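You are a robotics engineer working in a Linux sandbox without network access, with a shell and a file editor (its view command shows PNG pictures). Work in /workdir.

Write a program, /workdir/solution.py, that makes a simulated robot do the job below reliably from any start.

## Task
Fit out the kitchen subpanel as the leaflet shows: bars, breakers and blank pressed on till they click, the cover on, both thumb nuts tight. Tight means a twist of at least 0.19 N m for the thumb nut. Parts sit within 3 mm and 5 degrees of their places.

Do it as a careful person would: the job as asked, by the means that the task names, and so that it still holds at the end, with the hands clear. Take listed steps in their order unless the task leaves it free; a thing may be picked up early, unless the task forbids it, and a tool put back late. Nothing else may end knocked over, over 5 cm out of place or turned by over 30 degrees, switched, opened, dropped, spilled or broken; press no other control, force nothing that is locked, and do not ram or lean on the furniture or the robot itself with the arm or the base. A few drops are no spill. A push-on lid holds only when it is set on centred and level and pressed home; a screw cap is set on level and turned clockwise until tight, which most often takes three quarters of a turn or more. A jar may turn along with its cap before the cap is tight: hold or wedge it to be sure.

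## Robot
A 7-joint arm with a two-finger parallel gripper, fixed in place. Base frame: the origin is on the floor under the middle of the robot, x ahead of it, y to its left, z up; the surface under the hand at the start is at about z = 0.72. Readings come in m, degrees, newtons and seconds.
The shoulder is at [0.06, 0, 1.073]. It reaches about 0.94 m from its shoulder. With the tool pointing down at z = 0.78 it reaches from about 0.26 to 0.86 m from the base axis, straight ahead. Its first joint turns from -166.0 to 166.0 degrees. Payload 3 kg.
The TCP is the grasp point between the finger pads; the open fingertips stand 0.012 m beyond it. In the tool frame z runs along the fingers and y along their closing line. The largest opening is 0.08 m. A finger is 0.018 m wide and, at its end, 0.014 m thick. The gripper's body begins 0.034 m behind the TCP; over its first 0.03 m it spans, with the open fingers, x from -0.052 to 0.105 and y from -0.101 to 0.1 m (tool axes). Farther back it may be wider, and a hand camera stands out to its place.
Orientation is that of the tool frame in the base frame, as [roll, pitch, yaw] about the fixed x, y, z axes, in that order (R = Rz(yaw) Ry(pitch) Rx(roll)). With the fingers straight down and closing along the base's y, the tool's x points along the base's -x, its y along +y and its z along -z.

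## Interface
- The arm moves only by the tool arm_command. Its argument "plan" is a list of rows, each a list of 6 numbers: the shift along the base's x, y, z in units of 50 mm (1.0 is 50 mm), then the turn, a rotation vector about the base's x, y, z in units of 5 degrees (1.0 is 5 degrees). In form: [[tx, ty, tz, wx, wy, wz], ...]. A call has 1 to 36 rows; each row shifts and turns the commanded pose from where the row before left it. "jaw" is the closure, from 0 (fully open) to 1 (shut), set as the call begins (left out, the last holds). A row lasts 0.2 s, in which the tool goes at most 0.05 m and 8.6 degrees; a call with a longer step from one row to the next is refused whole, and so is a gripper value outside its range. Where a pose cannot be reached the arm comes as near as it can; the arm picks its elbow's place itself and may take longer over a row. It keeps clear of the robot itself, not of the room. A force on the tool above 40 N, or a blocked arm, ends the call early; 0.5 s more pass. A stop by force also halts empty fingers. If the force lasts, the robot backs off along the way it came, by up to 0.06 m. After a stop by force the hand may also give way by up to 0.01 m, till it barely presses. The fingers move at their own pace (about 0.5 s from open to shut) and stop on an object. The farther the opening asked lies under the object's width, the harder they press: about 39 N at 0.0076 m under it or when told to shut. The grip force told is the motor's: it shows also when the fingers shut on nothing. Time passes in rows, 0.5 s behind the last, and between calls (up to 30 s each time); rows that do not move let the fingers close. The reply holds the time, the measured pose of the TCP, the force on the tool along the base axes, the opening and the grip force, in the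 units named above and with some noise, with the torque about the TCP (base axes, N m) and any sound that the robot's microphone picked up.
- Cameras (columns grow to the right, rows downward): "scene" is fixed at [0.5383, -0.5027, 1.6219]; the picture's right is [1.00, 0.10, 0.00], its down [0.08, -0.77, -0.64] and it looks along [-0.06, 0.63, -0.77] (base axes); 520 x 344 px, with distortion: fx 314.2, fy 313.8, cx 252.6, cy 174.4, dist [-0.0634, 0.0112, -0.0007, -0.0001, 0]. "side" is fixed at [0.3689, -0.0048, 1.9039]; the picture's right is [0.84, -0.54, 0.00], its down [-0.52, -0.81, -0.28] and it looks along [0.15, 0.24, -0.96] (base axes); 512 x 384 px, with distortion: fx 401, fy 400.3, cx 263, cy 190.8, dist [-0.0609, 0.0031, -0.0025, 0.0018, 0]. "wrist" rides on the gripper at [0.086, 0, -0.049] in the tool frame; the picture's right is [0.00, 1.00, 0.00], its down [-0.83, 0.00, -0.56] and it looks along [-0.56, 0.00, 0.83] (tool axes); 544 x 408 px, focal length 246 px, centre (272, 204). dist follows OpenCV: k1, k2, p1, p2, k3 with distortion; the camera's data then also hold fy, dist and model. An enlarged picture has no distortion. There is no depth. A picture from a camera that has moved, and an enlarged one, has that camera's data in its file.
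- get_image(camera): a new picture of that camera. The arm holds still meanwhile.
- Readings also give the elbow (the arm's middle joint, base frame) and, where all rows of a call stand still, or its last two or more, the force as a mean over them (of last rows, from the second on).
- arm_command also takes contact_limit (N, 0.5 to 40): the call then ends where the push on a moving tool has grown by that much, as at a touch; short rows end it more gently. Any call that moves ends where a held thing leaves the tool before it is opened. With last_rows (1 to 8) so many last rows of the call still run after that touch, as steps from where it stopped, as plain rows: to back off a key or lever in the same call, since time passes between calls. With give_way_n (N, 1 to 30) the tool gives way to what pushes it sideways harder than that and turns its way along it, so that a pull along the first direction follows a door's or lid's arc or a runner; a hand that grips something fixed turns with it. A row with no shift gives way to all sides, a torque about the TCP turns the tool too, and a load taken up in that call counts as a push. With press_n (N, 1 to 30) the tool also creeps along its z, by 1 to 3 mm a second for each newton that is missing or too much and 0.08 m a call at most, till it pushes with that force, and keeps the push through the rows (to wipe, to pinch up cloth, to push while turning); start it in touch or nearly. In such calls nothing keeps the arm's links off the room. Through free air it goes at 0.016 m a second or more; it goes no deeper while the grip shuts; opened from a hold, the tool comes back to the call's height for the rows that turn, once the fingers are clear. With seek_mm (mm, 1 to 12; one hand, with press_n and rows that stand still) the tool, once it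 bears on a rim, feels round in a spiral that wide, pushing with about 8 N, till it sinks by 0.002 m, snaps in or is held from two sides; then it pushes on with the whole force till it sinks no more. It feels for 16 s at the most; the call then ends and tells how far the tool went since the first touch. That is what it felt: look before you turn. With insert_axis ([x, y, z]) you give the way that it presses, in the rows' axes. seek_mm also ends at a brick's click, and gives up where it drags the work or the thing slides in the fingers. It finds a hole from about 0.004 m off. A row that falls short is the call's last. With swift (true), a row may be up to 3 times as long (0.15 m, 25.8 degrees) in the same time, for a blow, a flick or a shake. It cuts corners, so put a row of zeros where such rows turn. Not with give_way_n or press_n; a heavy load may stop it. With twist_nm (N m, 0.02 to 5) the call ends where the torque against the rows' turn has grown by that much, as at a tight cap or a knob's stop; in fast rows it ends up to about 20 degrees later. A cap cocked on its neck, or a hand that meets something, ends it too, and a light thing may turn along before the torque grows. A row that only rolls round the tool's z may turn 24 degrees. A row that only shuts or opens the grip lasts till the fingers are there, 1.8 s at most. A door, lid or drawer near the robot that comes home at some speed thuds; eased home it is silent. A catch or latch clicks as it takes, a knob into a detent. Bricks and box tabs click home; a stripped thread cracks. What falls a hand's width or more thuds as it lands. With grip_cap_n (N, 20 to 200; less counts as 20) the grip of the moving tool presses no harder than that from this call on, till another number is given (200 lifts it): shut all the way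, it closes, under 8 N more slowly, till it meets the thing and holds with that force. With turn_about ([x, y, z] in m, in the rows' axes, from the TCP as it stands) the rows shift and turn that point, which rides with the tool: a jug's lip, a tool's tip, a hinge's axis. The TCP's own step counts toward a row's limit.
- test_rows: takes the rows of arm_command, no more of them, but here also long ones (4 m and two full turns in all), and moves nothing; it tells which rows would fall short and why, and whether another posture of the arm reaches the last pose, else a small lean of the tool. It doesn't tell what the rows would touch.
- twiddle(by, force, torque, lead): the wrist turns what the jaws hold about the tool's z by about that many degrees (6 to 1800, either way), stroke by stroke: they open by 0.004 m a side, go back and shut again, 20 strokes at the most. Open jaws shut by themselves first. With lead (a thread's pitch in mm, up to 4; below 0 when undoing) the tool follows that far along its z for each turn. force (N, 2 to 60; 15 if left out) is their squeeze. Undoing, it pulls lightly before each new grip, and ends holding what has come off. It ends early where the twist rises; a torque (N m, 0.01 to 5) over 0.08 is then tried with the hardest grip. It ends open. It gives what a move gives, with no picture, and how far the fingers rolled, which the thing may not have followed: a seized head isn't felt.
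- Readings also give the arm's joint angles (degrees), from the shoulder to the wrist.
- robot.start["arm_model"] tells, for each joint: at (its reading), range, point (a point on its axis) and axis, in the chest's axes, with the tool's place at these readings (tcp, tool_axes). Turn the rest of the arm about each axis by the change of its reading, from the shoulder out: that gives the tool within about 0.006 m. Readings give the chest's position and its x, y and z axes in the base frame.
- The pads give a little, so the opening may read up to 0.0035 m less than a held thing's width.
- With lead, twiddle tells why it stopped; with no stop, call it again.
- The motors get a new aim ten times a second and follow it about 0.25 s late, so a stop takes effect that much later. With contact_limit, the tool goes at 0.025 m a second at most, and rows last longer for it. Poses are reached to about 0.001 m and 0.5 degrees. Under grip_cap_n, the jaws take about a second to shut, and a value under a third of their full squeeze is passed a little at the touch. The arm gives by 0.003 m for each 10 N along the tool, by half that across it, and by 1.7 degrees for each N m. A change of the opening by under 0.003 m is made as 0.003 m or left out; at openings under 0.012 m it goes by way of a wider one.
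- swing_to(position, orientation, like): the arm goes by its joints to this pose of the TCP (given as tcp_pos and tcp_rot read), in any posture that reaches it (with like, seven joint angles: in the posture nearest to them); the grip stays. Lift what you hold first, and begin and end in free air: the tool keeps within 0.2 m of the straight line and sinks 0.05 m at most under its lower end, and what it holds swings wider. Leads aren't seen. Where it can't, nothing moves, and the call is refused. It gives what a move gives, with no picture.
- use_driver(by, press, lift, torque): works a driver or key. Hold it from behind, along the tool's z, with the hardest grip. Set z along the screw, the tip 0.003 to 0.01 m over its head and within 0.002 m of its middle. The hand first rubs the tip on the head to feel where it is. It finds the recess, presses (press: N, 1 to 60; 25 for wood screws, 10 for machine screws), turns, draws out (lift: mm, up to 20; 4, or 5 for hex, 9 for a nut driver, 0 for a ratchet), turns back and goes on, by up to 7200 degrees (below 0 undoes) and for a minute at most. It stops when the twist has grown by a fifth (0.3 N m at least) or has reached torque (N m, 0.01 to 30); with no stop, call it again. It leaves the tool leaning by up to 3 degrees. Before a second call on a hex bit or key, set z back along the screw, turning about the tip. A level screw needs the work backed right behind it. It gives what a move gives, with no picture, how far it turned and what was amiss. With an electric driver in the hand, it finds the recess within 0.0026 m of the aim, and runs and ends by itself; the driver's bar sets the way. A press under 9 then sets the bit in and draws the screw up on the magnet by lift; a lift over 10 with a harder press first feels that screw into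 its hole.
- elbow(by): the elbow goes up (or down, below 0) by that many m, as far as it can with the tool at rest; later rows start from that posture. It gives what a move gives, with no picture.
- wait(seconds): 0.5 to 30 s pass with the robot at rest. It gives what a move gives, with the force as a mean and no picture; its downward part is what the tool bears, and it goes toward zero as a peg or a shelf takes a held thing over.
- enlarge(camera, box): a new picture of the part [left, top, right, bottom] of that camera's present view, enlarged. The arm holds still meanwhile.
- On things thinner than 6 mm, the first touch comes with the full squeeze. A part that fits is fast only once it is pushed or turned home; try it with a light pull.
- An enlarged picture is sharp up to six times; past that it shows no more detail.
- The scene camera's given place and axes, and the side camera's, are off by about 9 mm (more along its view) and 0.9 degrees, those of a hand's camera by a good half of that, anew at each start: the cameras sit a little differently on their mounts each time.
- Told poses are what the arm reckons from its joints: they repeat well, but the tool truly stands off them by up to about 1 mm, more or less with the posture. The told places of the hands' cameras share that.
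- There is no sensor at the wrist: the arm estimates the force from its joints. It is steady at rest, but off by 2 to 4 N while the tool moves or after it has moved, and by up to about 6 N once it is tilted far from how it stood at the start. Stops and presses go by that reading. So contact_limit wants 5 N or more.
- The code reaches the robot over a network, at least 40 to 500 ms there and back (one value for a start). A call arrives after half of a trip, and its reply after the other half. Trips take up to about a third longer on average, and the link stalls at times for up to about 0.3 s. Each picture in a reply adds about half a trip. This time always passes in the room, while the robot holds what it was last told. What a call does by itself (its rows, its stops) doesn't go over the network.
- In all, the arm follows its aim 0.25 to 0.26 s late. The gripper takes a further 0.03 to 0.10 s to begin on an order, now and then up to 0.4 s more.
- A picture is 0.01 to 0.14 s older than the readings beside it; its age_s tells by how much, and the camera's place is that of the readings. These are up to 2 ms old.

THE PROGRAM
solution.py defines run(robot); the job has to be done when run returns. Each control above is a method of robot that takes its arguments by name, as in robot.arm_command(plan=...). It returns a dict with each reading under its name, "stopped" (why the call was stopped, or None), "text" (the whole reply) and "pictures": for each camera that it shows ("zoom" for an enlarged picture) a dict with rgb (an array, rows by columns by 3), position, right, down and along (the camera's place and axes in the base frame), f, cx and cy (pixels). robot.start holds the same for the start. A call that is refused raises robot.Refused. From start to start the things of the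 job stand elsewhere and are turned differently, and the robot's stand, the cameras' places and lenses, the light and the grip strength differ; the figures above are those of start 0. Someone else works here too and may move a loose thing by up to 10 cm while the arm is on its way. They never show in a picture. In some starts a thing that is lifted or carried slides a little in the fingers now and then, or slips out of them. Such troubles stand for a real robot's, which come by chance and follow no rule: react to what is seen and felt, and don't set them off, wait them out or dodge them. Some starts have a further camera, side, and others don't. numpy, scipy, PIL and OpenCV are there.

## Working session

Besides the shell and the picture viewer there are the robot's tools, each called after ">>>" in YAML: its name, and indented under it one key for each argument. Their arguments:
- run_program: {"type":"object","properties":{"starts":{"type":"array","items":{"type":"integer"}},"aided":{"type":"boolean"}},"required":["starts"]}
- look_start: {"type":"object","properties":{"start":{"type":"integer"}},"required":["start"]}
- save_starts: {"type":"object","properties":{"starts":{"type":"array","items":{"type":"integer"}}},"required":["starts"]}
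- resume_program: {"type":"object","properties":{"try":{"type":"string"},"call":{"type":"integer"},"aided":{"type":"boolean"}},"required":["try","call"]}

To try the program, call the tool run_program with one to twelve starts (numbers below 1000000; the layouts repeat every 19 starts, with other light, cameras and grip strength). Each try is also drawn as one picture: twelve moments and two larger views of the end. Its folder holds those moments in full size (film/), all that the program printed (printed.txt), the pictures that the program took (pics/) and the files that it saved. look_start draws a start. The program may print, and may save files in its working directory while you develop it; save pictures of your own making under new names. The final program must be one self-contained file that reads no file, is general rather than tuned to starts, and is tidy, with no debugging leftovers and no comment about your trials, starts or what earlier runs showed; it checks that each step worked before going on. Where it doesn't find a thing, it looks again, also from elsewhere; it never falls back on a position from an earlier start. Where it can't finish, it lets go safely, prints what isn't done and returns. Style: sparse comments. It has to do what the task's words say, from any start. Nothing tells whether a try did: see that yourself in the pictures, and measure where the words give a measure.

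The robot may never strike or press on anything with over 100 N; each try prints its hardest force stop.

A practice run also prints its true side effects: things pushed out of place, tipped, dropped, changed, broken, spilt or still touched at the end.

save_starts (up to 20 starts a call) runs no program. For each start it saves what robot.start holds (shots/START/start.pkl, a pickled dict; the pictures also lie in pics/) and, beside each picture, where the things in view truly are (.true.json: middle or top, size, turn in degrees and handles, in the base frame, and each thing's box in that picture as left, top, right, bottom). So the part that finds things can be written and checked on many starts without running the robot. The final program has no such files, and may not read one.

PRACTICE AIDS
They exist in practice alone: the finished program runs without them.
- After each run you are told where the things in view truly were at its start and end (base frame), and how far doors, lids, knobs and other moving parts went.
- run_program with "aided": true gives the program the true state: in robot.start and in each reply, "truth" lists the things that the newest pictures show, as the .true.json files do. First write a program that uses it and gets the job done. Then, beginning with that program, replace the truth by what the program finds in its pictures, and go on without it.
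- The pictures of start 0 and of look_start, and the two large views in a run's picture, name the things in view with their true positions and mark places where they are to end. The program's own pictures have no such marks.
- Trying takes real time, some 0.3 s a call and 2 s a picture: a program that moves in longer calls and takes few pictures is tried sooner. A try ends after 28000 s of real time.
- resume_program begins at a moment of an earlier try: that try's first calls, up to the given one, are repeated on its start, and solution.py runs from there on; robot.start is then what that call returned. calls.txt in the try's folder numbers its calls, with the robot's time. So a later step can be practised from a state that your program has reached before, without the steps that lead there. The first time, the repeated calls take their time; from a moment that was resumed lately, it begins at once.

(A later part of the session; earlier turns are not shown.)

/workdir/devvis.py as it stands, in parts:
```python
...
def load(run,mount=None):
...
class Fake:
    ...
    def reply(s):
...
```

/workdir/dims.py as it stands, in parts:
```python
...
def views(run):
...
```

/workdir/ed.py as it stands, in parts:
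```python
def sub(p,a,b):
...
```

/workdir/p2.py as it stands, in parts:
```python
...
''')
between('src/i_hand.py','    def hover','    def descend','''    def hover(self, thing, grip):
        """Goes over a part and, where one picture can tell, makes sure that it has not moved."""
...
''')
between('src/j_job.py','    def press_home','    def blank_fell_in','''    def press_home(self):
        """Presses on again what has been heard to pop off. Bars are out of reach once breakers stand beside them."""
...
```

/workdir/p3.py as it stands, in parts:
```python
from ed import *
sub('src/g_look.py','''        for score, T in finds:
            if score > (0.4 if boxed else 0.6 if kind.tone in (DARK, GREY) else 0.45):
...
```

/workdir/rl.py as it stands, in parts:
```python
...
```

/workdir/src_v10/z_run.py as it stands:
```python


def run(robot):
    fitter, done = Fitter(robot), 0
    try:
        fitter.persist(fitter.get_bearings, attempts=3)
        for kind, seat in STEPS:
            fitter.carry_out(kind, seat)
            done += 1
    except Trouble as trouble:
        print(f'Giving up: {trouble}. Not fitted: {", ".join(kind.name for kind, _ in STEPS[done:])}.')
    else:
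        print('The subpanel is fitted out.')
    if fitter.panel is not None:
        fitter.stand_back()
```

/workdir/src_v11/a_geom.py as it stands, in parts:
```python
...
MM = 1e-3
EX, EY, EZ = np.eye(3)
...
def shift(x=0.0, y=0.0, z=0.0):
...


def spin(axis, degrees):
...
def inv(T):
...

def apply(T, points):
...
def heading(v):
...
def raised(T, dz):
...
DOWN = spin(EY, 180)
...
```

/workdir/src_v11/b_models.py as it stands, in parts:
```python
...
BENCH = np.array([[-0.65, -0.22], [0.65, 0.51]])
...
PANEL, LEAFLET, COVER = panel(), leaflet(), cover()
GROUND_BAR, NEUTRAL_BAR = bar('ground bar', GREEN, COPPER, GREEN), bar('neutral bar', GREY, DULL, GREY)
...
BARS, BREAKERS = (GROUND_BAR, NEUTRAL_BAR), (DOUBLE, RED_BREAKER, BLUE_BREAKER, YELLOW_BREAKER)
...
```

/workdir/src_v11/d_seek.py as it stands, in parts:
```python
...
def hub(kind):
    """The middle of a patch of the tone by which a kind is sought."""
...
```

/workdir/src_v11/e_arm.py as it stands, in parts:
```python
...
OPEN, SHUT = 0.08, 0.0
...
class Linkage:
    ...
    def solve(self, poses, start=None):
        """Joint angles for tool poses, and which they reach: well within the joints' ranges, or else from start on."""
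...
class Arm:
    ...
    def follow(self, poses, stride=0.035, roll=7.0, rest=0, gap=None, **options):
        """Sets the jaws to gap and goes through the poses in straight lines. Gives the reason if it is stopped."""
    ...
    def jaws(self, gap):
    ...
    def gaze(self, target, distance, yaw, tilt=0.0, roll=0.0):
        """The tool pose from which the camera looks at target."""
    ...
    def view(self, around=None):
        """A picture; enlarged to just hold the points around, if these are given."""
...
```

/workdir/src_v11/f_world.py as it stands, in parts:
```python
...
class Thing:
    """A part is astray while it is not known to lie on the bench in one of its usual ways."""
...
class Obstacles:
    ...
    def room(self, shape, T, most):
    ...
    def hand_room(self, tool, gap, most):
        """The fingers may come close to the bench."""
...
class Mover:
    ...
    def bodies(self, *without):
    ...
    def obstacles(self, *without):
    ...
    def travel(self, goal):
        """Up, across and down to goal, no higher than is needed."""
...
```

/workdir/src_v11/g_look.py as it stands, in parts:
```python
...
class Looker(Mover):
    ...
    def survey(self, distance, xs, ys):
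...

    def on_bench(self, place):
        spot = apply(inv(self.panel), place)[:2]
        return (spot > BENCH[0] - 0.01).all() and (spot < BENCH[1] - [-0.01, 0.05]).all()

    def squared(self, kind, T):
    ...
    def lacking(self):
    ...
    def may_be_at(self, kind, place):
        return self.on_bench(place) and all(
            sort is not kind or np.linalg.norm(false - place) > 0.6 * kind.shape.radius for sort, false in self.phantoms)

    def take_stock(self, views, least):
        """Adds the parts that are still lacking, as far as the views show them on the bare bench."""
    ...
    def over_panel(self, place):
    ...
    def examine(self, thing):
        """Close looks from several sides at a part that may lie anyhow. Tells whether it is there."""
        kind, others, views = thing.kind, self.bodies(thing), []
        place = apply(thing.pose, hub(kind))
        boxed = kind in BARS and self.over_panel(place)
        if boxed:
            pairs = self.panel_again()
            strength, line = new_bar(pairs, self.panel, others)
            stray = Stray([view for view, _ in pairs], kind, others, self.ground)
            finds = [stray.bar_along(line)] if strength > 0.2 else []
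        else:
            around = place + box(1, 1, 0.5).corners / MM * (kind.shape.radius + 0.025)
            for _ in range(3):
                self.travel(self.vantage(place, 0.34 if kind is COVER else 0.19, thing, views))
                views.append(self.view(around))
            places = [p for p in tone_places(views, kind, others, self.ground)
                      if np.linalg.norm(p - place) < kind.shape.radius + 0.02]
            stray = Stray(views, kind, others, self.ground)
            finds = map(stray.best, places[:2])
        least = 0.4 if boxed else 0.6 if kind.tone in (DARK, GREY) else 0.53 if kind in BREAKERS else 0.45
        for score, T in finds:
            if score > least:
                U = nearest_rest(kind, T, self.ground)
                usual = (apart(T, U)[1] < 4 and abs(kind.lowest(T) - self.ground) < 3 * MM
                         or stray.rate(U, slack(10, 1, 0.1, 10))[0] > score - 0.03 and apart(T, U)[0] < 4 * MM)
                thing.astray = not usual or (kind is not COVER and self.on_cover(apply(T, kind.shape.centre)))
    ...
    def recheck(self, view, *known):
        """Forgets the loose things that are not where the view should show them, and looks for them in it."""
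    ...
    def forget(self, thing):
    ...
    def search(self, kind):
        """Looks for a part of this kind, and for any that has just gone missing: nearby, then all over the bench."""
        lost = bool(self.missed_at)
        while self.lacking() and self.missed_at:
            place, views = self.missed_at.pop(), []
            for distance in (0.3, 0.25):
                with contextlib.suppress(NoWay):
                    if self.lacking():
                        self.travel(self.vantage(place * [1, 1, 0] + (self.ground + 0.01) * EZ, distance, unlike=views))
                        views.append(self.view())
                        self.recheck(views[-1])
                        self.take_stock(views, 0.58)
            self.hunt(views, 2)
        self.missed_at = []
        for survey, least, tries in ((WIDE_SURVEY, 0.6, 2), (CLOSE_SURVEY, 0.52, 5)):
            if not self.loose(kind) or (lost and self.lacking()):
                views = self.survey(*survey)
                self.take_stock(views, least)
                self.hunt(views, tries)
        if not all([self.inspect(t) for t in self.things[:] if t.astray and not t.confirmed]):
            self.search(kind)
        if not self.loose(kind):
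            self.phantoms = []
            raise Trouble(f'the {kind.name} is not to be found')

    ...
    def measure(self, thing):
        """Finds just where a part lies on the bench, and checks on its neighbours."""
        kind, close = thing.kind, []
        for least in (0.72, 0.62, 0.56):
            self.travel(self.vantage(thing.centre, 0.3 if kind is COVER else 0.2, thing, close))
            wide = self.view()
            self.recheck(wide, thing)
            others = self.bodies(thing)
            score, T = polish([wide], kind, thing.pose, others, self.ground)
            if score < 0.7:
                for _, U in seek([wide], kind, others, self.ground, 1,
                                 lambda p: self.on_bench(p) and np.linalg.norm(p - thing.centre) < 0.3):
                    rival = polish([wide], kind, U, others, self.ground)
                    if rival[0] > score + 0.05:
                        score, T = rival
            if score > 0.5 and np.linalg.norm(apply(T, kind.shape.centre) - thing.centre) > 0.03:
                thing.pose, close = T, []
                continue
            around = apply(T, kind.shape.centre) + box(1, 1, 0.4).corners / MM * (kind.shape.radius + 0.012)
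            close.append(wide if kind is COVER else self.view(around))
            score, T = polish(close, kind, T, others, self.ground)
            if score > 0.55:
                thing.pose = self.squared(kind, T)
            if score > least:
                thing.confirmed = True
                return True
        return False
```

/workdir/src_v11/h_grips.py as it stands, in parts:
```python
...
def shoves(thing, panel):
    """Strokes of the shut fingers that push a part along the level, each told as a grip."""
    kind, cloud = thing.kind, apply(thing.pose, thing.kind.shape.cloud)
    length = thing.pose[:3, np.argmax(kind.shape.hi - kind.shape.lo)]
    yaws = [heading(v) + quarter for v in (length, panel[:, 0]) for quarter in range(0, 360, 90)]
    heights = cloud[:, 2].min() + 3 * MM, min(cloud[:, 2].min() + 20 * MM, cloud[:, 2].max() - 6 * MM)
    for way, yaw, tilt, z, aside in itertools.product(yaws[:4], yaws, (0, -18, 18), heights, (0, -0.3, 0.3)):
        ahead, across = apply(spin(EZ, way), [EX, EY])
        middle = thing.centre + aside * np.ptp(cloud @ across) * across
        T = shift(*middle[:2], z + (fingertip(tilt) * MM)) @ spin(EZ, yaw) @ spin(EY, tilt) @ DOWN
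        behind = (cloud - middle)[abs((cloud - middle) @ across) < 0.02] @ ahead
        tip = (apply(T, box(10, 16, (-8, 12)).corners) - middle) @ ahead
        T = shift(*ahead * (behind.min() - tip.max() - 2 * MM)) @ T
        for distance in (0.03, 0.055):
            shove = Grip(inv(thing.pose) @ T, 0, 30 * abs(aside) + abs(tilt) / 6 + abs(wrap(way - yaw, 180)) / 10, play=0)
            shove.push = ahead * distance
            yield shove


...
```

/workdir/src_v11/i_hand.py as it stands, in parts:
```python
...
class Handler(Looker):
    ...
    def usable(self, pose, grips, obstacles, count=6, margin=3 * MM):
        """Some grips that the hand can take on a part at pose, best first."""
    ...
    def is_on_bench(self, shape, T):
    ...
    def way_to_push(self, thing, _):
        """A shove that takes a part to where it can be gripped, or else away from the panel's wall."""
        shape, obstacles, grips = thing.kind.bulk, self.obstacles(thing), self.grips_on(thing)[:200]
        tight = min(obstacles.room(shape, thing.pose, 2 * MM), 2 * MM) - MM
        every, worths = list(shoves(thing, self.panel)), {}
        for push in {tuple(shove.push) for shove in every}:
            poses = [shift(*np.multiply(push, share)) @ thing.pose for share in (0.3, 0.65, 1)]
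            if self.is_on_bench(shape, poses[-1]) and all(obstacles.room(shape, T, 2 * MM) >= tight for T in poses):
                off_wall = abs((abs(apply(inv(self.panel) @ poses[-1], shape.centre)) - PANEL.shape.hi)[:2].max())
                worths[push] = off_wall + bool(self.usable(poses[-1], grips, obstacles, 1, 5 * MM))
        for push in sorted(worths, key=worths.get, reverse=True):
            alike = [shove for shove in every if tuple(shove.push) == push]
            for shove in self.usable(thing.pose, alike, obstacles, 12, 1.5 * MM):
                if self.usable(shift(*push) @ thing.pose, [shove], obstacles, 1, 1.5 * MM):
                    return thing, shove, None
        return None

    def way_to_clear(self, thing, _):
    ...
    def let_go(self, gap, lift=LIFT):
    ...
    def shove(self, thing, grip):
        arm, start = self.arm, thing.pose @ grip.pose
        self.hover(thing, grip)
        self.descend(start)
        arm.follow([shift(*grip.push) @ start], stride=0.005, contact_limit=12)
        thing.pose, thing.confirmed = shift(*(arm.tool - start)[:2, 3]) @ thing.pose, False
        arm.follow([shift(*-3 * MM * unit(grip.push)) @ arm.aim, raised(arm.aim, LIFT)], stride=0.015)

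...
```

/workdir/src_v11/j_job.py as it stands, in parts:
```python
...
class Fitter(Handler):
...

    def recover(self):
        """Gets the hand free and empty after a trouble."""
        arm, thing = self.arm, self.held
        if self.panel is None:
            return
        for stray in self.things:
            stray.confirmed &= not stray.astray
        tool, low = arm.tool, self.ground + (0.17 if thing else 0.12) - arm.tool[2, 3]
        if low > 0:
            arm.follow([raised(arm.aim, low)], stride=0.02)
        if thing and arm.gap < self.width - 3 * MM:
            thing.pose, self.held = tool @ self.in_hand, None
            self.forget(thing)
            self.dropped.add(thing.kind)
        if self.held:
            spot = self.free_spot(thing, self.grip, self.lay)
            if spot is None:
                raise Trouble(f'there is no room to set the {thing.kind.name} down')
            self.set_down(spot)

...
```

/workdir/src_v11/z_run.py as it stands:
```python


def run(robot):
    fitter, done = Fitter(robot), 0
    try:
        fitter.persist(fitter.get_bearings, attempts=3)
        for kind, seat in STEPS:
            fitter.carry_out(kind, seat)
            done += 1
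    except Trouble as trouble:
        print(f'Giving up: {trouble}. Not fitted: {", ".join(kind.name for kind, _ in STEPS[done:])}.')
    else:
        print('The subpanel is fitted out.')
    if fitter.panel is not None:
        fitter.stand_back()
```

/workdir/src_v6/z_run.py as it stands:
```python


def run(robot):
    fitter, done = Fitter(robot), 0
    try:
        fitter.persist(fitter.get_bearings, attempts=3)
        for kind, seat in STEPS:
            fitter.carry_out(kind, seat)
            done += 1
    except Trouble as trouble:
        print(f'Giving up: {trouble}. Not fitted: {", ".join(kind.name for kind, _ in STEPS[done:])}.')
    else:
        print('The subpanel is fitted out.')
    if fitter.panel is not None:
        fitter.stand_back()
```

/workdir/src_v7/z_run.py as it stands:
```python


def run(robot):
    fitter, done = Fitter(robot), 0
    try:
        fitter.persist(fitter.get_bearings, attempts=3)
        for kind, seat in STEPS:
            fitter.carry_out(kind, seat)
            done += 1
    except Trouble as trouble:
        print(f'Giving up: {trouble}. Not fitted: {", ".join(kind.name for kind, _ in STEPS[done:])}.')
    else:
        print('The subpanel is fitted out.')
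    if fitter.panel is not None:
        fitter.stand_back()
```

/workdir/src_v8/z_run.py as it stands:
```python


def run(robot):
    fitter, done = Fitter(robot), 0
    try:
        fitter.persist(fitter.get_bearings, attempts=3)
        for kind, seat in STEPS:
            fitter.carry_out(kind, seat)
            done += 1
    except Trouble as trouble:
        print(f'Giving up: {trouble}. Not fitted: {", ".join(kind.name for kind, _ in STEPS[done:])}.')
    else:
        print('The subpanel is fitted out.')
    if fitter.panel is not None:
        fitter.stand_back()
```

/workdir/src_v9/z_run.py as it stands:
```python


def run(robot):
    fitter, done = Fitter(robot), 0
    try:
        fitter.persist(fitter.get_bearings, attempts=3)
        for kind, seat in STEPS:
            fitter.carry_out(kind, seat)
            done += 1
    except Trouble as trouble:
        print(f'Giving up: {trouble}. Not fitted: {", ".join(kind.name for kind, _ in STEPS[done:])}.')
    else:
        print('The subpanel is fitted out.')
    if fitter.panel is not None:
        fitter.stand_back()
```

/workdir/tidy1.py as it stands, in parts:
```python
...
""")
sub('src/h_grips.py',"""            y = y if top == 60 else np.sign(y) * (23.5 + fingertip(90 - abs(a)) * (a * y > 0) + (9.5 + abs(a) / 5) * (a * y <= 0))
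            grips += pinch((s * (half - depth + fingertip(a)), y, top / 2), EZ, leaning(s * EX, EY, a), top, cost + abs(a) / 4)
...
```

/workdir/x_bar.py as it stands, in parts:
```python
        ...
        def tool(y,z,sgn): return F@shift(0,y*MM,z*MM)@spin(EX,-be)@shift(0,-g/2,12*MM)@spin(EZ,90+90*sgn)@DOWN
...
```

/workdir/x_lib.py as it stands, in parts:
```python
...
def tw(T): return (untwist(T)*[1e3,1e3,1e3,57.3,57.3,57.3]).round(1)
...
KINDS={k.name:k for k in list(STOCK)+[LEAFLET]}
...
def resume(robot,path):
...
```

View /workdir/v/a.png

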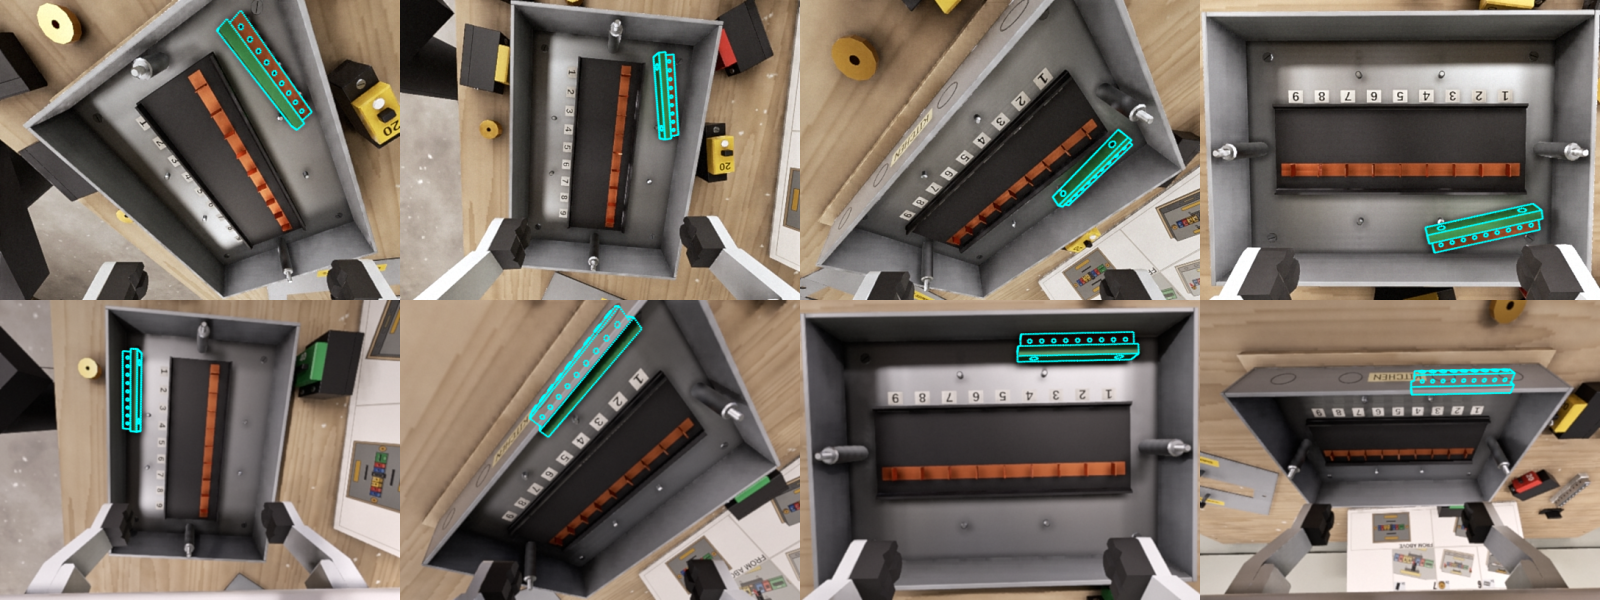

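```bash
cd /workdir; sed -n '40,80p' x_lib.py; cat > x_drag.py <<'E'

def run(robot):
    j=resume(robot,'046_start3013/ck_0'); a=j.arm
    D=pickle.load(open('/workdir/runs/046_start3013/ex_224.pkl','rb'))
    j.things=[Thing(KINDS[n],T) for n,T,f in D['things']]
    t=Thing(KINDS[D['kind']],D['pose'],True); j.things.append(t)
    P=j.panel; print(tw(inv(P)@t.pose), apply(inv(P)@t.pose,t.kind.shape.corners).round(4))
    a.jaws(SHUT)
    def look():
        j.travel(a.gaze(apply(P,[-.08,-.08,.02]),.2,heading(P[:3,1])+180,20)); j.view()
    for x,y,dx,dy,N in ((-100,-88,0,30,8),(-100,-80,0,25,15)):
        best=None
        for yaw in (0,180):
            T=P@shift(x*MM,y*MM,.041)@spin(EX,-6)@spin(EZ,yaw+90)@DOWN
            q,ok=j.linkage.solve(T); r=j.obstacles(t).hand_room(T,0,.012); print(ok,r,q.round())
            if ok[0] and (best is None or abs(q[0,6])<best[0]): best=abs(q[0,6]),T
        T=best[1]
        j.travel(raised(T,.06)); j.view(); a.follow([raised(T,.006)],contact_limit=9)
        a.follow([raised(T,-.005)],stride=.0015,contact_limit=5); print('touch',tw(inv(P)@a.tool),a.force,a.reply['stopped'])
        a.follow([shift(*P[:3,:3]@[dx*MM,dy*MM,0])@a.aim],stride=.003,press_n=N,insert_axis=[0,0,-1]); print('end',tw(inv(P)@a.tool),a.force,a.reply['text'])
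        a.aim=a.tool; a.follow([raised(a.aim,.06)]); j.view(); look()
E
./build.sh src/z_run.py x_lib.py x_drag.py
```

```text
    j.arm.command([[0.0]*6]); j.arm.aim=L['aim']; j.panel=L['panel']; j.arm.mount[:]=L['mount']; j.wood=L['wood']; j.things=[]
    for n,T,f in L['things']: j.things.append(Thing(KINDS[n],T)); j.things[-1].fitted=f
    j.held=None if L['held'] is None else j.things[L['held']]; j.in_hand=L['in_hand']; j.width=L['width']; j.local=L['local']; j.current=None; j.agreement=0
    return j
def extra(a): return [l[:110] for l in a.reply['text'].split('\n') if not l.startswith(('mean','t:','tcp_','wrist_','finger_','grip_','joint','elbow','chest'))]
2599 solution.py
```

>>> resume_program:
  try: "046_start3013"
  call: 223

```text
start 3013: the program ran to its end; ended at 466 s after 20 calls; force stops 2, the hardest at 40 N; side effects: none; picture: runs/048_start3013/film.png
truly, at the start (base frame, m): subpanel cover middle [0.777, 0.106, 0.737], turned 102.0 degrees; neutral bar middle [0.257, 0.717, 0.73], turned 49.0 degrees; ground bar middle [0.04, 0.645, 0.728], turned -68.0 degrees; double breaker middle [0.435, 0.536, 0.745], turned -109.0 degrees; red breaker middle [0.094, 0.74, 0.732], turned -28.0 degrees; blue breaker middle [-0.078, 0.618, 0.732], turned 172.0 degrees; yellow breaker middle [0.201, 0.473, 0.732], turned -17.0 degrees; yellow breaker middle [0.0, 0.514, 0.732], turned -12.0 degrees; red breaker middle [0.307, 0.617, 0.732], turned -55.0 degrees; blue breaker middle [0.127, 0.566, 0.732], turned 151.0 degrees; thumb nut middle [0.089, 0.486, 0.728], turned -150.0 degrees; thumb nut middle [0.22, 0.289, 0.728], turned -61.0 degrees; filler blank middle [0.316, 0.82, 0.732], turned -130.0 degrees
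truly, at the end (base frame, m): subpanel cover middle [0.777, 0.106, 0.737], turned 102.0 degrees; neutral bar middle [0.257, 0.717, 0.73], turned 49.0 degrees; ground bar middle [0.292, 0.321, 0.748], turned -45.0 degrees; double breaker middle [0.435, 0.536, 0.745], turned -109.0 degrees; red breaker middle [0.103, 0.747, 0.732], turned -24.0 degrees; blue breaker middle [-0.078, 0.618, 0.732], turned 172.0 degrees; yellow breaker middle [0.201, 0.473, 0.732], turned -17.0 degrees; yellow breaker middle [0.0, 0.514, 0.732], turned -12.0 degrees; red breaker middle [0.307, 0.617, 0.732], turned -55.0 degrees; blue breaker middle [0.127, 0.566, 0.732], turned 151.0 degrees; thumb nut middle [0.089, 0.486, 0.728], turned -150.0 degrees; thumb nut middle [0.22, 0.289, 0.728], turned -61.0 degrees; filler blank middle [0.316, 0.82, 0.732], turned -130.0 degrees; subpanel leaflet middle [0.581, 0.627, 0.853], turned -41.0 degrees
5  -0.0842  0.0147]
 [-0.1249 -0.0932  0.0141]
 [-0.125  -0.0852  0.0302]
 [-0.125  -0.0941  0.0296]
 [-0.0154 -0.0839  0.0149]
 [-0.0153 -0.0929  0.0143]
 [-0.0154 -0.0849  0.0303]
 [-0.0154 -0.0939  0.0298]
 [-0.1218 -0.0923  0.0161]
 [-0.1218 -0.105   0.0153]
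 [-0.1219 -0.093   0.0277]
 [-0.1218 -0.1057  0.0269]
 [-0.0184 -0.092   0.0163]
 [-0.0184 -0.1047  0.0155]
 [-0.0185 -0.0928  0.0279]
 [-0.0184 -0.1054  0.0271]]
[ True] 0.006461023956141315 [[ 58.  20.   1. 150.   5.  16.   9.]]
[ True] 0.006461023956141204 [[  58.   20.    1.  150.    5.   16. -171.]]
touch [ -99.8  -87.    44.8  124.5 -124.1    6.2] [-0.3  0.9  0. ] stopped in row 5: the force on the tool changed by as much as was asked; the commanded pose now lies on the row's line, as far along as the tool got
end [ -99.8  -60.4   35.3  124.6 -124.     6.4] [0.7 0.7 2. ] t: 444.7
tcp_pos: [0.2889, 0.3602, 0.7548]
tcp_rot: [-180.0, -5.9, -135.0]
wrist_force: [0.7, 0.7, 2.0]
wrist_torque: [0.13, 0.11, 0.21]
finger_gap: 0.0
grip_force: 0.0
joint angles: [54.4, 23.7, 2.7, 144.8, 0.5, 17.4, 11.4]
elbow: [0.1751, 0.1671, 1.329]
joints allow a turn about the tool's z of: [150.0, -270.0]
chest position: [-0.0001, -0.0001, 1.073]
chest axes: [[1.0, 0.0, 0.0], [0.0, 1.0, 0.0], [0.0, 0.0, 1.0]]
stops so far: 1, the hardest at 40 N
stopped in row 11: the force on the tool passed its limit at 40 N (the readings are from after the stop); the commanded pose is now the measured one
[ True] 0.006367225941999849 [[ 58.  21.   1. 148.   4.  16.   9.]]
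[ True] 0.006367225941999849 [[  58.   21.    1.  148.    4.   16. -171.]]
touch [-100.   -79.3   43.6  124.1 -124.3    6.5] [-0.9  2.1  2.1] stopped in row 5: the force on the tool changed by as much as was asked; the commanded pose now lies on the row's line, as far along as the tool got
end [-100.3  -64.1   35.3  124.2 -124.2    5.9] [-1.5  0.1  1.3] t: 460.3
tcp_pos: [0.2859, 0.3579, 0.7548]
tcp_rot: [179.7, -5.8, -135.3]
wrist_force: [-1.5, 0.1, 1.3]
wrist_torque: [-0.15, -0.08, 0.15]
finger_gap: 0.0
grip_force: 0.0
joint angles: [53.9, 23.4, 3.2, 145.6, 0.9, 16.7, 11.3]
elbow: [0.1749, 0.165, 1.3302]
joints allow a turn about the tool's z of: [150.0, -270.0]
chest position: [-0.0002, -0.0003, 1.073]
chest axes: [[1.0, 0.0, 0.0001], [0.0, 1.0, 0.0002], [-0.0001, -0.0002, 1.0]]
stops so far: 2, the hardest at 40 N
stopped in row 8: the force on the tool passed its limit at 40 N (the readings are from after the stop); the commanded pose is now the measured one
```

```bash
cd /workdir; ls runs/048_start3013/pics | tail -12; python3 - <<'E'
import cv2,glob,numpy as np
P=sorted(glob.glob('runs/048_start3013/pics/*wrist.png'))[-6:]
ims=[cv2.imread(p) for p in P]
cv2.imwrite('v/a.png',np.vstack([np.hstack(ims[:3]),np.hstack(ims[3:])]))
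E
```

```text
264_wrist.json
264_wrist.png
269_wrist.json
269_wrist.png
271_wrist.json
271_wrist.png
274_wrist.json
274_wrist.png
279_wrist.json
279_wrist.png
281_wrist.json
281_wrist.png
```

View /workdir/v/a.png

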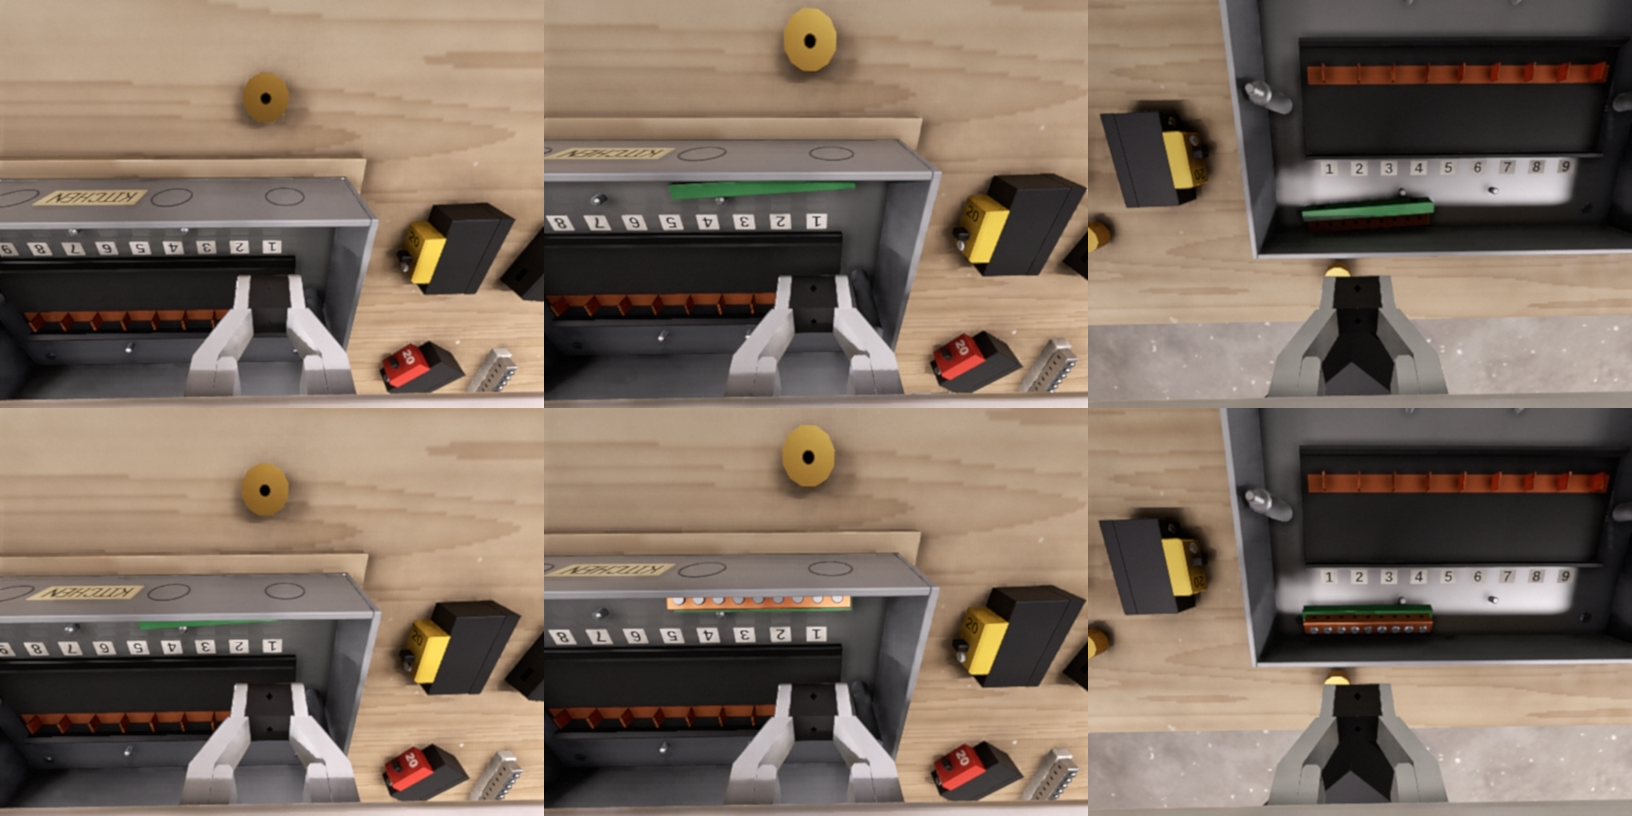

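```bash
cd /workdir; python3 - <<'E'
from ed import sub
# A: part still between the fingers after a slip
sub('src/j_job.py','''        tool, low = arm.tool, self.ground + (0.17 if thing else 0.12) - arm.tool[2, 3]
        if low > 0:
            arm.follow([raised(arm.aim, low)], stride=0.02)
        if thing and arm.gap < self.width - 3 * MM:
            thing.pose, self.held = tool @ self.in_hand, None
            self.forget(thing)
            self.dropped.add(thing.kind)
        if self.held:
''','''        self.mind_slip()
        low = self.ground + (0.17 if thing else 0.12) - arm.tool[2, 3]
        if low > 0:
            arm.follow([raised(arm.aim, low)], stride=0.02)
            self.mind_slip()
        if self.held:
''')
sub('src/j_job.py','''    def recover(self):
''','''    def mind_slip(self):
        """Gives up a part that has slipped. If the fingers have shut on a narrower piece of it, it is let down first."""
        arm, thing = self.arm, self.held
        if thing and arm.gap < self.width - 3 * MM:
            arm.jaws(SHUT)
            if arm.gap > 1.5 * MM:
                arm.follow([raised(arm.tool, min(0.0, self.ground + 0.015 - arm.tool[2, 3]))], 0.003, contact_limit=8)
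                self.let_go(self.grip.gap)
            else:
                thing.pose, self.held = arm.tool @ self.in_hand, None
            self.forget(thing)
            self.dropped.add(thing.kind)

    def recover(self):
''')
# B: overhang
sub('src/g_look.py','''    def on_bench(self, place):
        spot = apply(inv(self.panel), place)[:2]
        return (spot > BENCH[0] - 0.01).all() and (spot < BENCH[1] - [-0.01, 0.05]).all()
''','''    def on_bench(self, kind, place):
        """The coloured piece of a part may stand out over the bench's edge."""
        spot, over = apply(inv(self.panel), place)[:2], 0.05 if kind in BREAKERS + (GROUND_BAR,) else 0.015
        return (spot > BENCH[0] - over).all() and (spot < BENCH[1] + [over, -0.05]).all()
''')
sub('src/g_look.py','return self.on_bench(place) and all(','return self.on_bench(kind, place) and all(')
sub('src/g_look.py','lambda p: self.on_bench(p) and','lambda p: self.on_bench(kind, p) and')
# C: neighbours that were knocked aside
sub('src/g_look.py','''        kind, others, views = thing.kind, self.bodies(thing), []
        place = apply(thing.pose, hub(kind))
''','''        kind, others, views = thing.kind, self.bodies(thing), []
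        place = apply(thing.pose, hub(kind))
''')
sub('src/g_look.py','''                views.append(self.view(around))
            places = [p for p in tone_places''','''                views.append(self.view(around))
                self.recheck(views[-1], thing)
            others = self.bodies(thing)
            places = [p for p in tone_places''')
sub('src/g_look.py','''                views = self.survey(*survey)
                self.take_stock(views, least)
''','''                views = self.survey(*survey)
                for view in views:
                    self.recheck(view)
                self.take_stock(views, least)
''')
E
sed -n '/def hunt/,/def over_panel/p' src/g_look.py; grep -n "^SHUT\|^OPEN\|SHUT =" src/*.py; cat x_trace.py x_all.py
```

```text
    def hunt(self, views, tries):
        """Follows up the tones of the lacking parts, wherever and however these may lie."""
        for kind in self.lacking():
            places = [p for p in tone_places(views, kind, self.bodies(), self.ground) if self.may_be_at(kind, p)][:tries]
            for place in [self.panel[:3, 3]] * (kind in BARS and kind in self.dropped) + places:
                thing = Thing(kind, shift(*place - hub(kind)), True)
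                with contextlib.suppress(NoWay):
                    if kind in self.lacking() and self.examine(thing):
                        self.things.append(thing)
                    elif kind in self.lacking():
                        self.phantoms.append((kind, place))

    def over_panel(self, place):
src/e_arm.py:5:OPEN, SHUT = 0.08, 0.0
LAST={}
_fit=fit
def fit(views,shape,*a,**k):
    r=_fit(views,shape,*a,**k)
    if shape is PANEL.shape or shape is CROWN: LAST['panel']=r[1]
    else: LAST['part']=max(LAST.get('part',0),r[1])
    return r
_lah=Handler.look_at_hand
def lah(j,*a):
    LAST['part']=0; v=_lah(j,*a); j.agreement=LAST['part']; return v
Handler.look_at_hand=lah
trace(Looker,'inspect',lambda j,r,t:f'{r} {where(j,t)}')
trace(Looker,'forget',lambda j,r,t:f'{where(j,t)}')
trace(Handler,'take',lambda j,r,t,g:f'tilt {np.degrees(np.arccos(np.clip(-j.arm.tool[2,2],-1,1))):.0f} w {g.width*1e3:.1f} gap {j.arm.gap*1e3:.1f} grip {j.arm.reply["grip_force"]} F {j.arm.force[2]}')
trace(Handler,'set_down',lambda j,r,s:f'tilt {np.degrees(np.arccos(np.clip(-j.arm.tool[2,2],-1,1))):.0f} ag {getattr(j,"agreement",0):.2f} inhand {tw(j.in_hand@j.grip.pose)}')
trace(Handler,'roll',lambda j,r,t,g:'done')
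trace(Fitter,'sight',lambda j,r,s:f'hand {j.agreement:.2f} {tw(j.in_hand@j.grip.pose)} panel {LAST['panel']:.2f} {tw(inv(j.panel)@j.local)[[0,1,5]]}')
trace(Fitter,'lower_to',lambda j,r,seat,*a:f'touch {j.height_over(seat)*1e3:.1f}')
trace(Arm,'press',lambda a,r,n:f'{n} z {a.tool[2,3]*1e3:.1f} F {a.force[2]} snaps {a.snaps} pops {a.pops}')
trace(Fitter,'nut_height',lambda j,r,h:f'{r*1e3:.1f}')
trace(Fitter,'stroke',lambda j,r,*a:f'{(r[0]*100).round().astype(int)} {(r[1]*1e4-240).round().astype(int)}')
trace(Mover,'route',lambda j,r,g:(len(r[1])>1 or r[3]<CLEAR) and f'via {len(r[1])} margin {r[3]*1e3:.0f}')
trace(Mover,'edge_along',lambda j,r,*a:f'stop {r}')

import traceback
_persist=Fitter.persist
def persist(j,action,*a,**k):
    def act(*b):
        try: return action(*b)
        except Trouble as e: note('  !!',e,f'n{j.arm.robot.n}'); raise
        except Exception: note('EXC',traceback.format_exc()); raise
    return _persist(j,act,*a,**k)
Fitter.persist=persist

_run=run
_gb=Fitter.get_bearings
def gb(j):
    _gb(j); note('stock',[where(j,t) for t in j.things],'lacking',[k.name for k in j.lacking()]); save(j,'0'); j.count=0
Fitter.get_bearings=gb
_co=Fitter.carry_out
def co(j,kind,seat):
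    note(kind.name); _co(j,kind,seat); j.count+=1; save(j,str(j.count))
Fitter.carry_out=co
def run(robot):
    import resource
    _run(Counting(robot)); note('cpu',round(time.process_time()),'MB',resource.getrusage(0).ru_maxrss//1024)
```

```bash
cd /workdir; python3 - <<'E'
from ed import sub,between
sub('src/g_look.py','''                    if kind in self.lacking() and self.examine(thing):
                        self.things.append(thing)
                    elif kind in self.lacking():
                        self.phantoms.append((kind, place))
''','''                    there = kind in self.lacking() and self.examine(thing)
                    if there and kind in self.lacking():
                        self.things.append(thing)
                    elif kind in self.lacking():
                        self.phantoms.append((kind, place))
        if self.missed_at:
            self.take_stock(views, 0.58)
''')
sub('src/i_hand.py','''        every, worths = list(shoves(thing, self.panel)), {}
        for push in {tuple(shove.push) for shove in every}:
            poses = [shift(*np.multiply(push, share)) @ thing.pose for share in (0.3, 0.65, 1)]
            if self.is_on_bench(shape, poses[-1]) and all(obstacles.room(shape, T, 2 * MM) >= tight for T in poses):
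                off_wall = abs((abs(apply(inv(self.panel) @ poses[-1], shape.centre)) - PANEL.shape.hi)[:2].max())
                worths[push] = off_wall + bool(self.usable(poses[-1], grips, obstacles, 1, 5 * MM))
''','''        every, worths = list(shoves(thing, self.panel)), {}

        def off_wall(T):
            return abs((abs(apply(inv(self.panel) @ T, shape.centre)) - PANEL.shape.hi)[:2].max())

        for push in {tuple(shove.push) for shove in every}:
            poses = [shift(*np.multiply(push, share)) @ thing.pose for share in (0.3, 0.65, 1)]
            gain = off_wall(poses[-1]) - off_wall(thing.pose)
            if self.is_on_bench(shape, poses[-1]) and all(obstacles.room(shape, T, 2 * MM) >= tight for T in poses):
                worths[push] = gain + bool(self.usable(poses[-1], grips, obstacles, 1, 5 * MM))
            elif self.over_panel(thing.centre) and 0.01 < gain < 0.031:  # it will turn about what stops it
                worths[push] = gain / 3
''')
sub('src/i_hand.py','stride=0.005, contact_limit=12)','stride=0.002, contact_limit=10)')
sub('src/h_grips.py','''    for way, yaw, tilt, z, aside in itertools.product(yaws[:4], yaws, (0, -18, 18), heights, (0, -0.3, 0.3)):''',
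'''    asides = (0, -0.3, 0.3) + (-0.42, 0.42) * (kind in BARS)
    for way, yaw, tilt, z, aside in itertools.product(yaws[:4], yaws, (0, -8, 8, -18, 18), heights, asides):''')
sub('src/h_grips.py','for distance in (0.03, 0.055):','for distance in (0.018, 0.03, 0.055):')
E
./build.sh; python3 t_box2.py 046_start3015:106 046_start3015:133 046_start3013:163 046_start3013:224 046_start3012:120 046_start3012:150 046_start3012:180
```

```text
2560 solution.py
046_start3015:106 ground bar [-57.  79.  24.] [[0.95, 0.18, -0.24], [0.3, -0.56, 0.77], [0.0, -0.81, -0.59]]
   next_move None 4.2
   awkward_move None 0.1
   way_to_clear None 0.3
   way_to_push (None, 14, 'w', 0, 'tcp', array([-110.,   92.,   42.]), 'z', array([ 0.,  0., -1.]), array([-0.014, -0.027,  0.   ])) 0.9
046_start3015:133 ground bar [-81.  78.  21.] [[0.98, 0.03, -0.22], [0.22, -0.14, 0.97], [-0.0, -0.99, -0.14]]
   next_move None 1.2
   awkward_move None 7.4
   way_to_clear None 2.1
   way_to_push (None, 18, 'w', 0, 'tcp', array([-6., 88., 38.]), 'z', array([ 0.  ,  0.14, -0.99]), array([-0.015,  0.01 ,  0.   ])) 2.3
046_start3013:163 ground bar [  7. -94.  21.] [[1.0, -0.0, -0.0], [-0.0, -0.1, -0.99], [0.0, 0.99, -0.1]]
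   next_move None 0.9
   awkward_move None 4.6
   way_to_clear None 1.6
   way_to_push (None, 10, 'w', 0, 'tcp', array([ 80., -94.,  37.]), 'z', array([ 0.  , -0.14, -0.99]), array([-0.039,  0.039,  0.   ])) 2.2
046_start3013:224 ground bar [-70. -95.  22.] [[1.0, -0.0, 0.0], [0.0, -0.06, -1.0], [0.0, 1.0, -0.06]]
   next_move None 1.0
   awkward_move None 5.1
   way_to_clear None 1.7
   way_to_push (None, 19, 'w', 0, 'tcp', array([  3., -88.,  38.]), 'z', array([ 0.  , -0.14, -0.99]), array([-0.013,  0.013,  0.   ])) 2.9
046_start3012:120 ground bar [ 12. -79.  26.] [[0.97, -0.2, 0.16], [-0.26, -0.75, 0.6], [0.0, -0.63, -0.78]]
   next_move None 0.0
   awkward_move None 0.0
   way_to_clear None 0.1
   way_to_push (None, 20, 'w', 0, 'tcp', array([ 87., -88.,  45.]), 'z', array([ 0.,  0., -1.]), array([-0.015,  0.026,  0.   ])) 1.0
046_start3012:150 ground bar [ -1. -77.  26.] [[-0.96, 0.24, 0.18], [0.3, 0.77, 0.57], [-0.0, 0.59, -0.81]]
   next_move None 0.1
   awkward_move None 0.1
   way_to_clear None 0.3
   way_to_push (None, 16, 'w', 0, 'tcp', array([-53., -92.,  46.]), 'z', array([ 0.  , -0.14, -0.99]), array([0.027, 0.014, 0.   ])) 0.9
046_start3012:180 ground bar [-24. -71.  25.] [[-0.95, 0.25, 0.2], [0.32, 0.76, 0.57], [-0.01, 0.6, -0.8]]
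   next_move None 0.0
   awkward_move None 0.1
   way_to_clear None 0.2
   way_to_push (None, 12, 'w', 0, 'tcp', array([-65., -89.,  46.]), 'z', array([ 0.  , -0.14, -0.99]), array([0.027, 0.013, 0.   ])) 0.7
```

```bash
cd /workdir; python3 rl.py 046_start3012 212 216; python3 rl.py 046_start3012 241 245; python3 t_box2.py 046_start3012:238; cut -c1-150 runs/046_start3012/trace.txt | sed -n '75,125p' | grep -v "inspect\|!!\|NONE"; python3 - <<'E'
import cv2,numpy as np
ims=[cv2.imread(f'runs/046_start{s}/ex_{n}.png') for s,n in ((3012,238),)]
cv2.imwrite('v/a.png',ims[0][:,:1600])
E
```

```text
212 get_image
213 arm_c {'plan': 1} t 348.9 [0.3822, 0.2779, 0.8038] [158.7, -8.7, -59.5]  F [0.9, -0.7, 0.2] Mz 0.17 gap 0.0284  
214 arm_c {'plan': 2, 'contact_limit': 9} t 351.3 [0.3712, 0.2728, 0.772] [158.7, -8.7, -59.5]  F [-0.8, 0.7, 1.2] Mz 0.15 gap 0.0284 stopped in row 2: the force on the tool changed by as much as was aske 
215 arm_c {'plan': 1, 'contact_limit': 14} t 352.4 [0.371, 0.2726, 0.7718] [159.0, -8.7, -59.6]  F [1.3, 1.0, 0.6] Mz -0.02 gap 0.0284 stopped in row 1: the force on the tool changed by as much as was aske 
216 arm_c {'plan': 2} t 353.4 [0.3831, 0.2776, 0.8085] [158.0, -8.6, -59.5]  F [0.4, 1.3, -0.6] Mz -0.01 gap 0.0284  
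241 get_image
242 arm_c {'plan': 1} t 392.8 [0.3817, 0.2781, 0.8032] [159.0, -0.2, -64.3]  F [1.1, 0.9, 0.1] Mz 0.13 gap 0.0284  
243 arm_c {'plan': 2, 'contact_limit': 9} t 395.2 [0.37, 0.2728, 0.7708] [159.0, -0.2, -64.3]  F [1.0, 1.9, 2.8] Mz 0.08 gap 0.0284 stopped in row 2: the force on the tool changed by as much as was aske 
244 arm_c {'plan': 1, 'contact_limit': 14} t 396.3 [0.3701, 0.2728, 0.7706] [159.5, -0.1, -64.2]  F [-0.2, 1.6, 1.4] Mz 0.15 gap 0.0284 stopped in row 1: the force on the tool changed by as much as was aske 
245 arm_c {'plan': 2} t 397.2 [0.3829, 0.2777, 0.8083] [158.6, -0.1, -64.2]  F [2.2, 0.8, 0.0] Mz 0.03 gap 0.0284  
046_start3012:238 ground bar [  0. -72.  25.] [[-0.94, 0.15, 0.29], [0.33, 0.44, 0.83], [-0.0, 0.88, -0.47]]
   next_move None 4.9
   awkward_move (np.int64(1), 85, 'w', 21, 'tcp', array([ 17., -71.,  36.]), 'z', array([-0.12, -0.34, -0.93]), None) 3.9
  examine True gro [  0. -72.] rest1 z 24 up [-0.    0.88 -0.47] astray True cpu 6 n441
  way_back rank 1 cost 85 w 21 n441
  take: TROUBLE the hand met something n448
  examine True gro [  0. -72.] rest1 z 25 up [-0.    0.88 -0.47] astray True cpu 6 n470
  way_back rank 1 cost 85 w 21 n470
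  take: TROUBLE the hand met something n477
  examine True gro [  0. -72.] rest1 z 24 up [-0.    0.88 -0.47] astray True cpu 6 n499
  way_back rank 1 cost 85 w 21 n499
  take: TROUBLE the hand met something n506
  examine True gro [  0. -72.] rest1 z 24 up [-0.    0.88 -0.48] astray True cpu 6 n528
  way_back rank 1 cost 85 w 21 n528
  take: TROUBLE the hand met something n536
  examine True gro [  0. -72.] rest1 z 24 up [ 0.    0.88 -0.47] astray True cpu 6 n558
  way_back rank 1 cost 95 w 21 n558
  pull_free F 0.1 pops 0 n567
  take: TROUBLE the ground bar slipped out n568
  forget gro [  1. -70.] rest1 n569
  examine True gro [ -9. -67.] rest1 z 25 up [0.   0.95 0.31] astray True cpu 7 n594
  way_back rank 1 cost 99 w 21 n594
  pull_free F -1.1 pops 0 n604
  take tilt 5 w 20.7 gap 20.2 grip 35.8 F -0.7 n605
  set_down tilt 12 ag 0.00 inhand [-0.5  0.8  1.1 -0.3  0.1 -0. ] n612
  examine True gro [-389.  -33.] rest1 z 7 up [ 0.    0.99 -0.17] astray False cpu 5 n618
  roll done n631
  take tilt 0 w 11.6 gap 11.2 grip 38.1 F -0.8 n641
  sight hand 0.73 [ 0.5 -0.3  1.2 -0.6 -1.9  0.1] panel 0.81 [-0.2  0.3 -0. ] n645
  sight hand 0.77 [ 0.4 -0.2  2.2 -0.5 -1.3  0. ] panel 0.83 [-0.4  0.5 -0. ] n647
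  lower_to touch 9.4 n649
  press 12 z 763.4 F 6.92 snaps 0 pops 0 n650
  press 12 z 763.2 F 10.61 snaps 0 pops 0 n651
  press 20 z 763.1 F 18.49 snaps 0 pops 0 n652
  press 26 z 762.2 F 24.48 snaps 1 pops 0 n653
```

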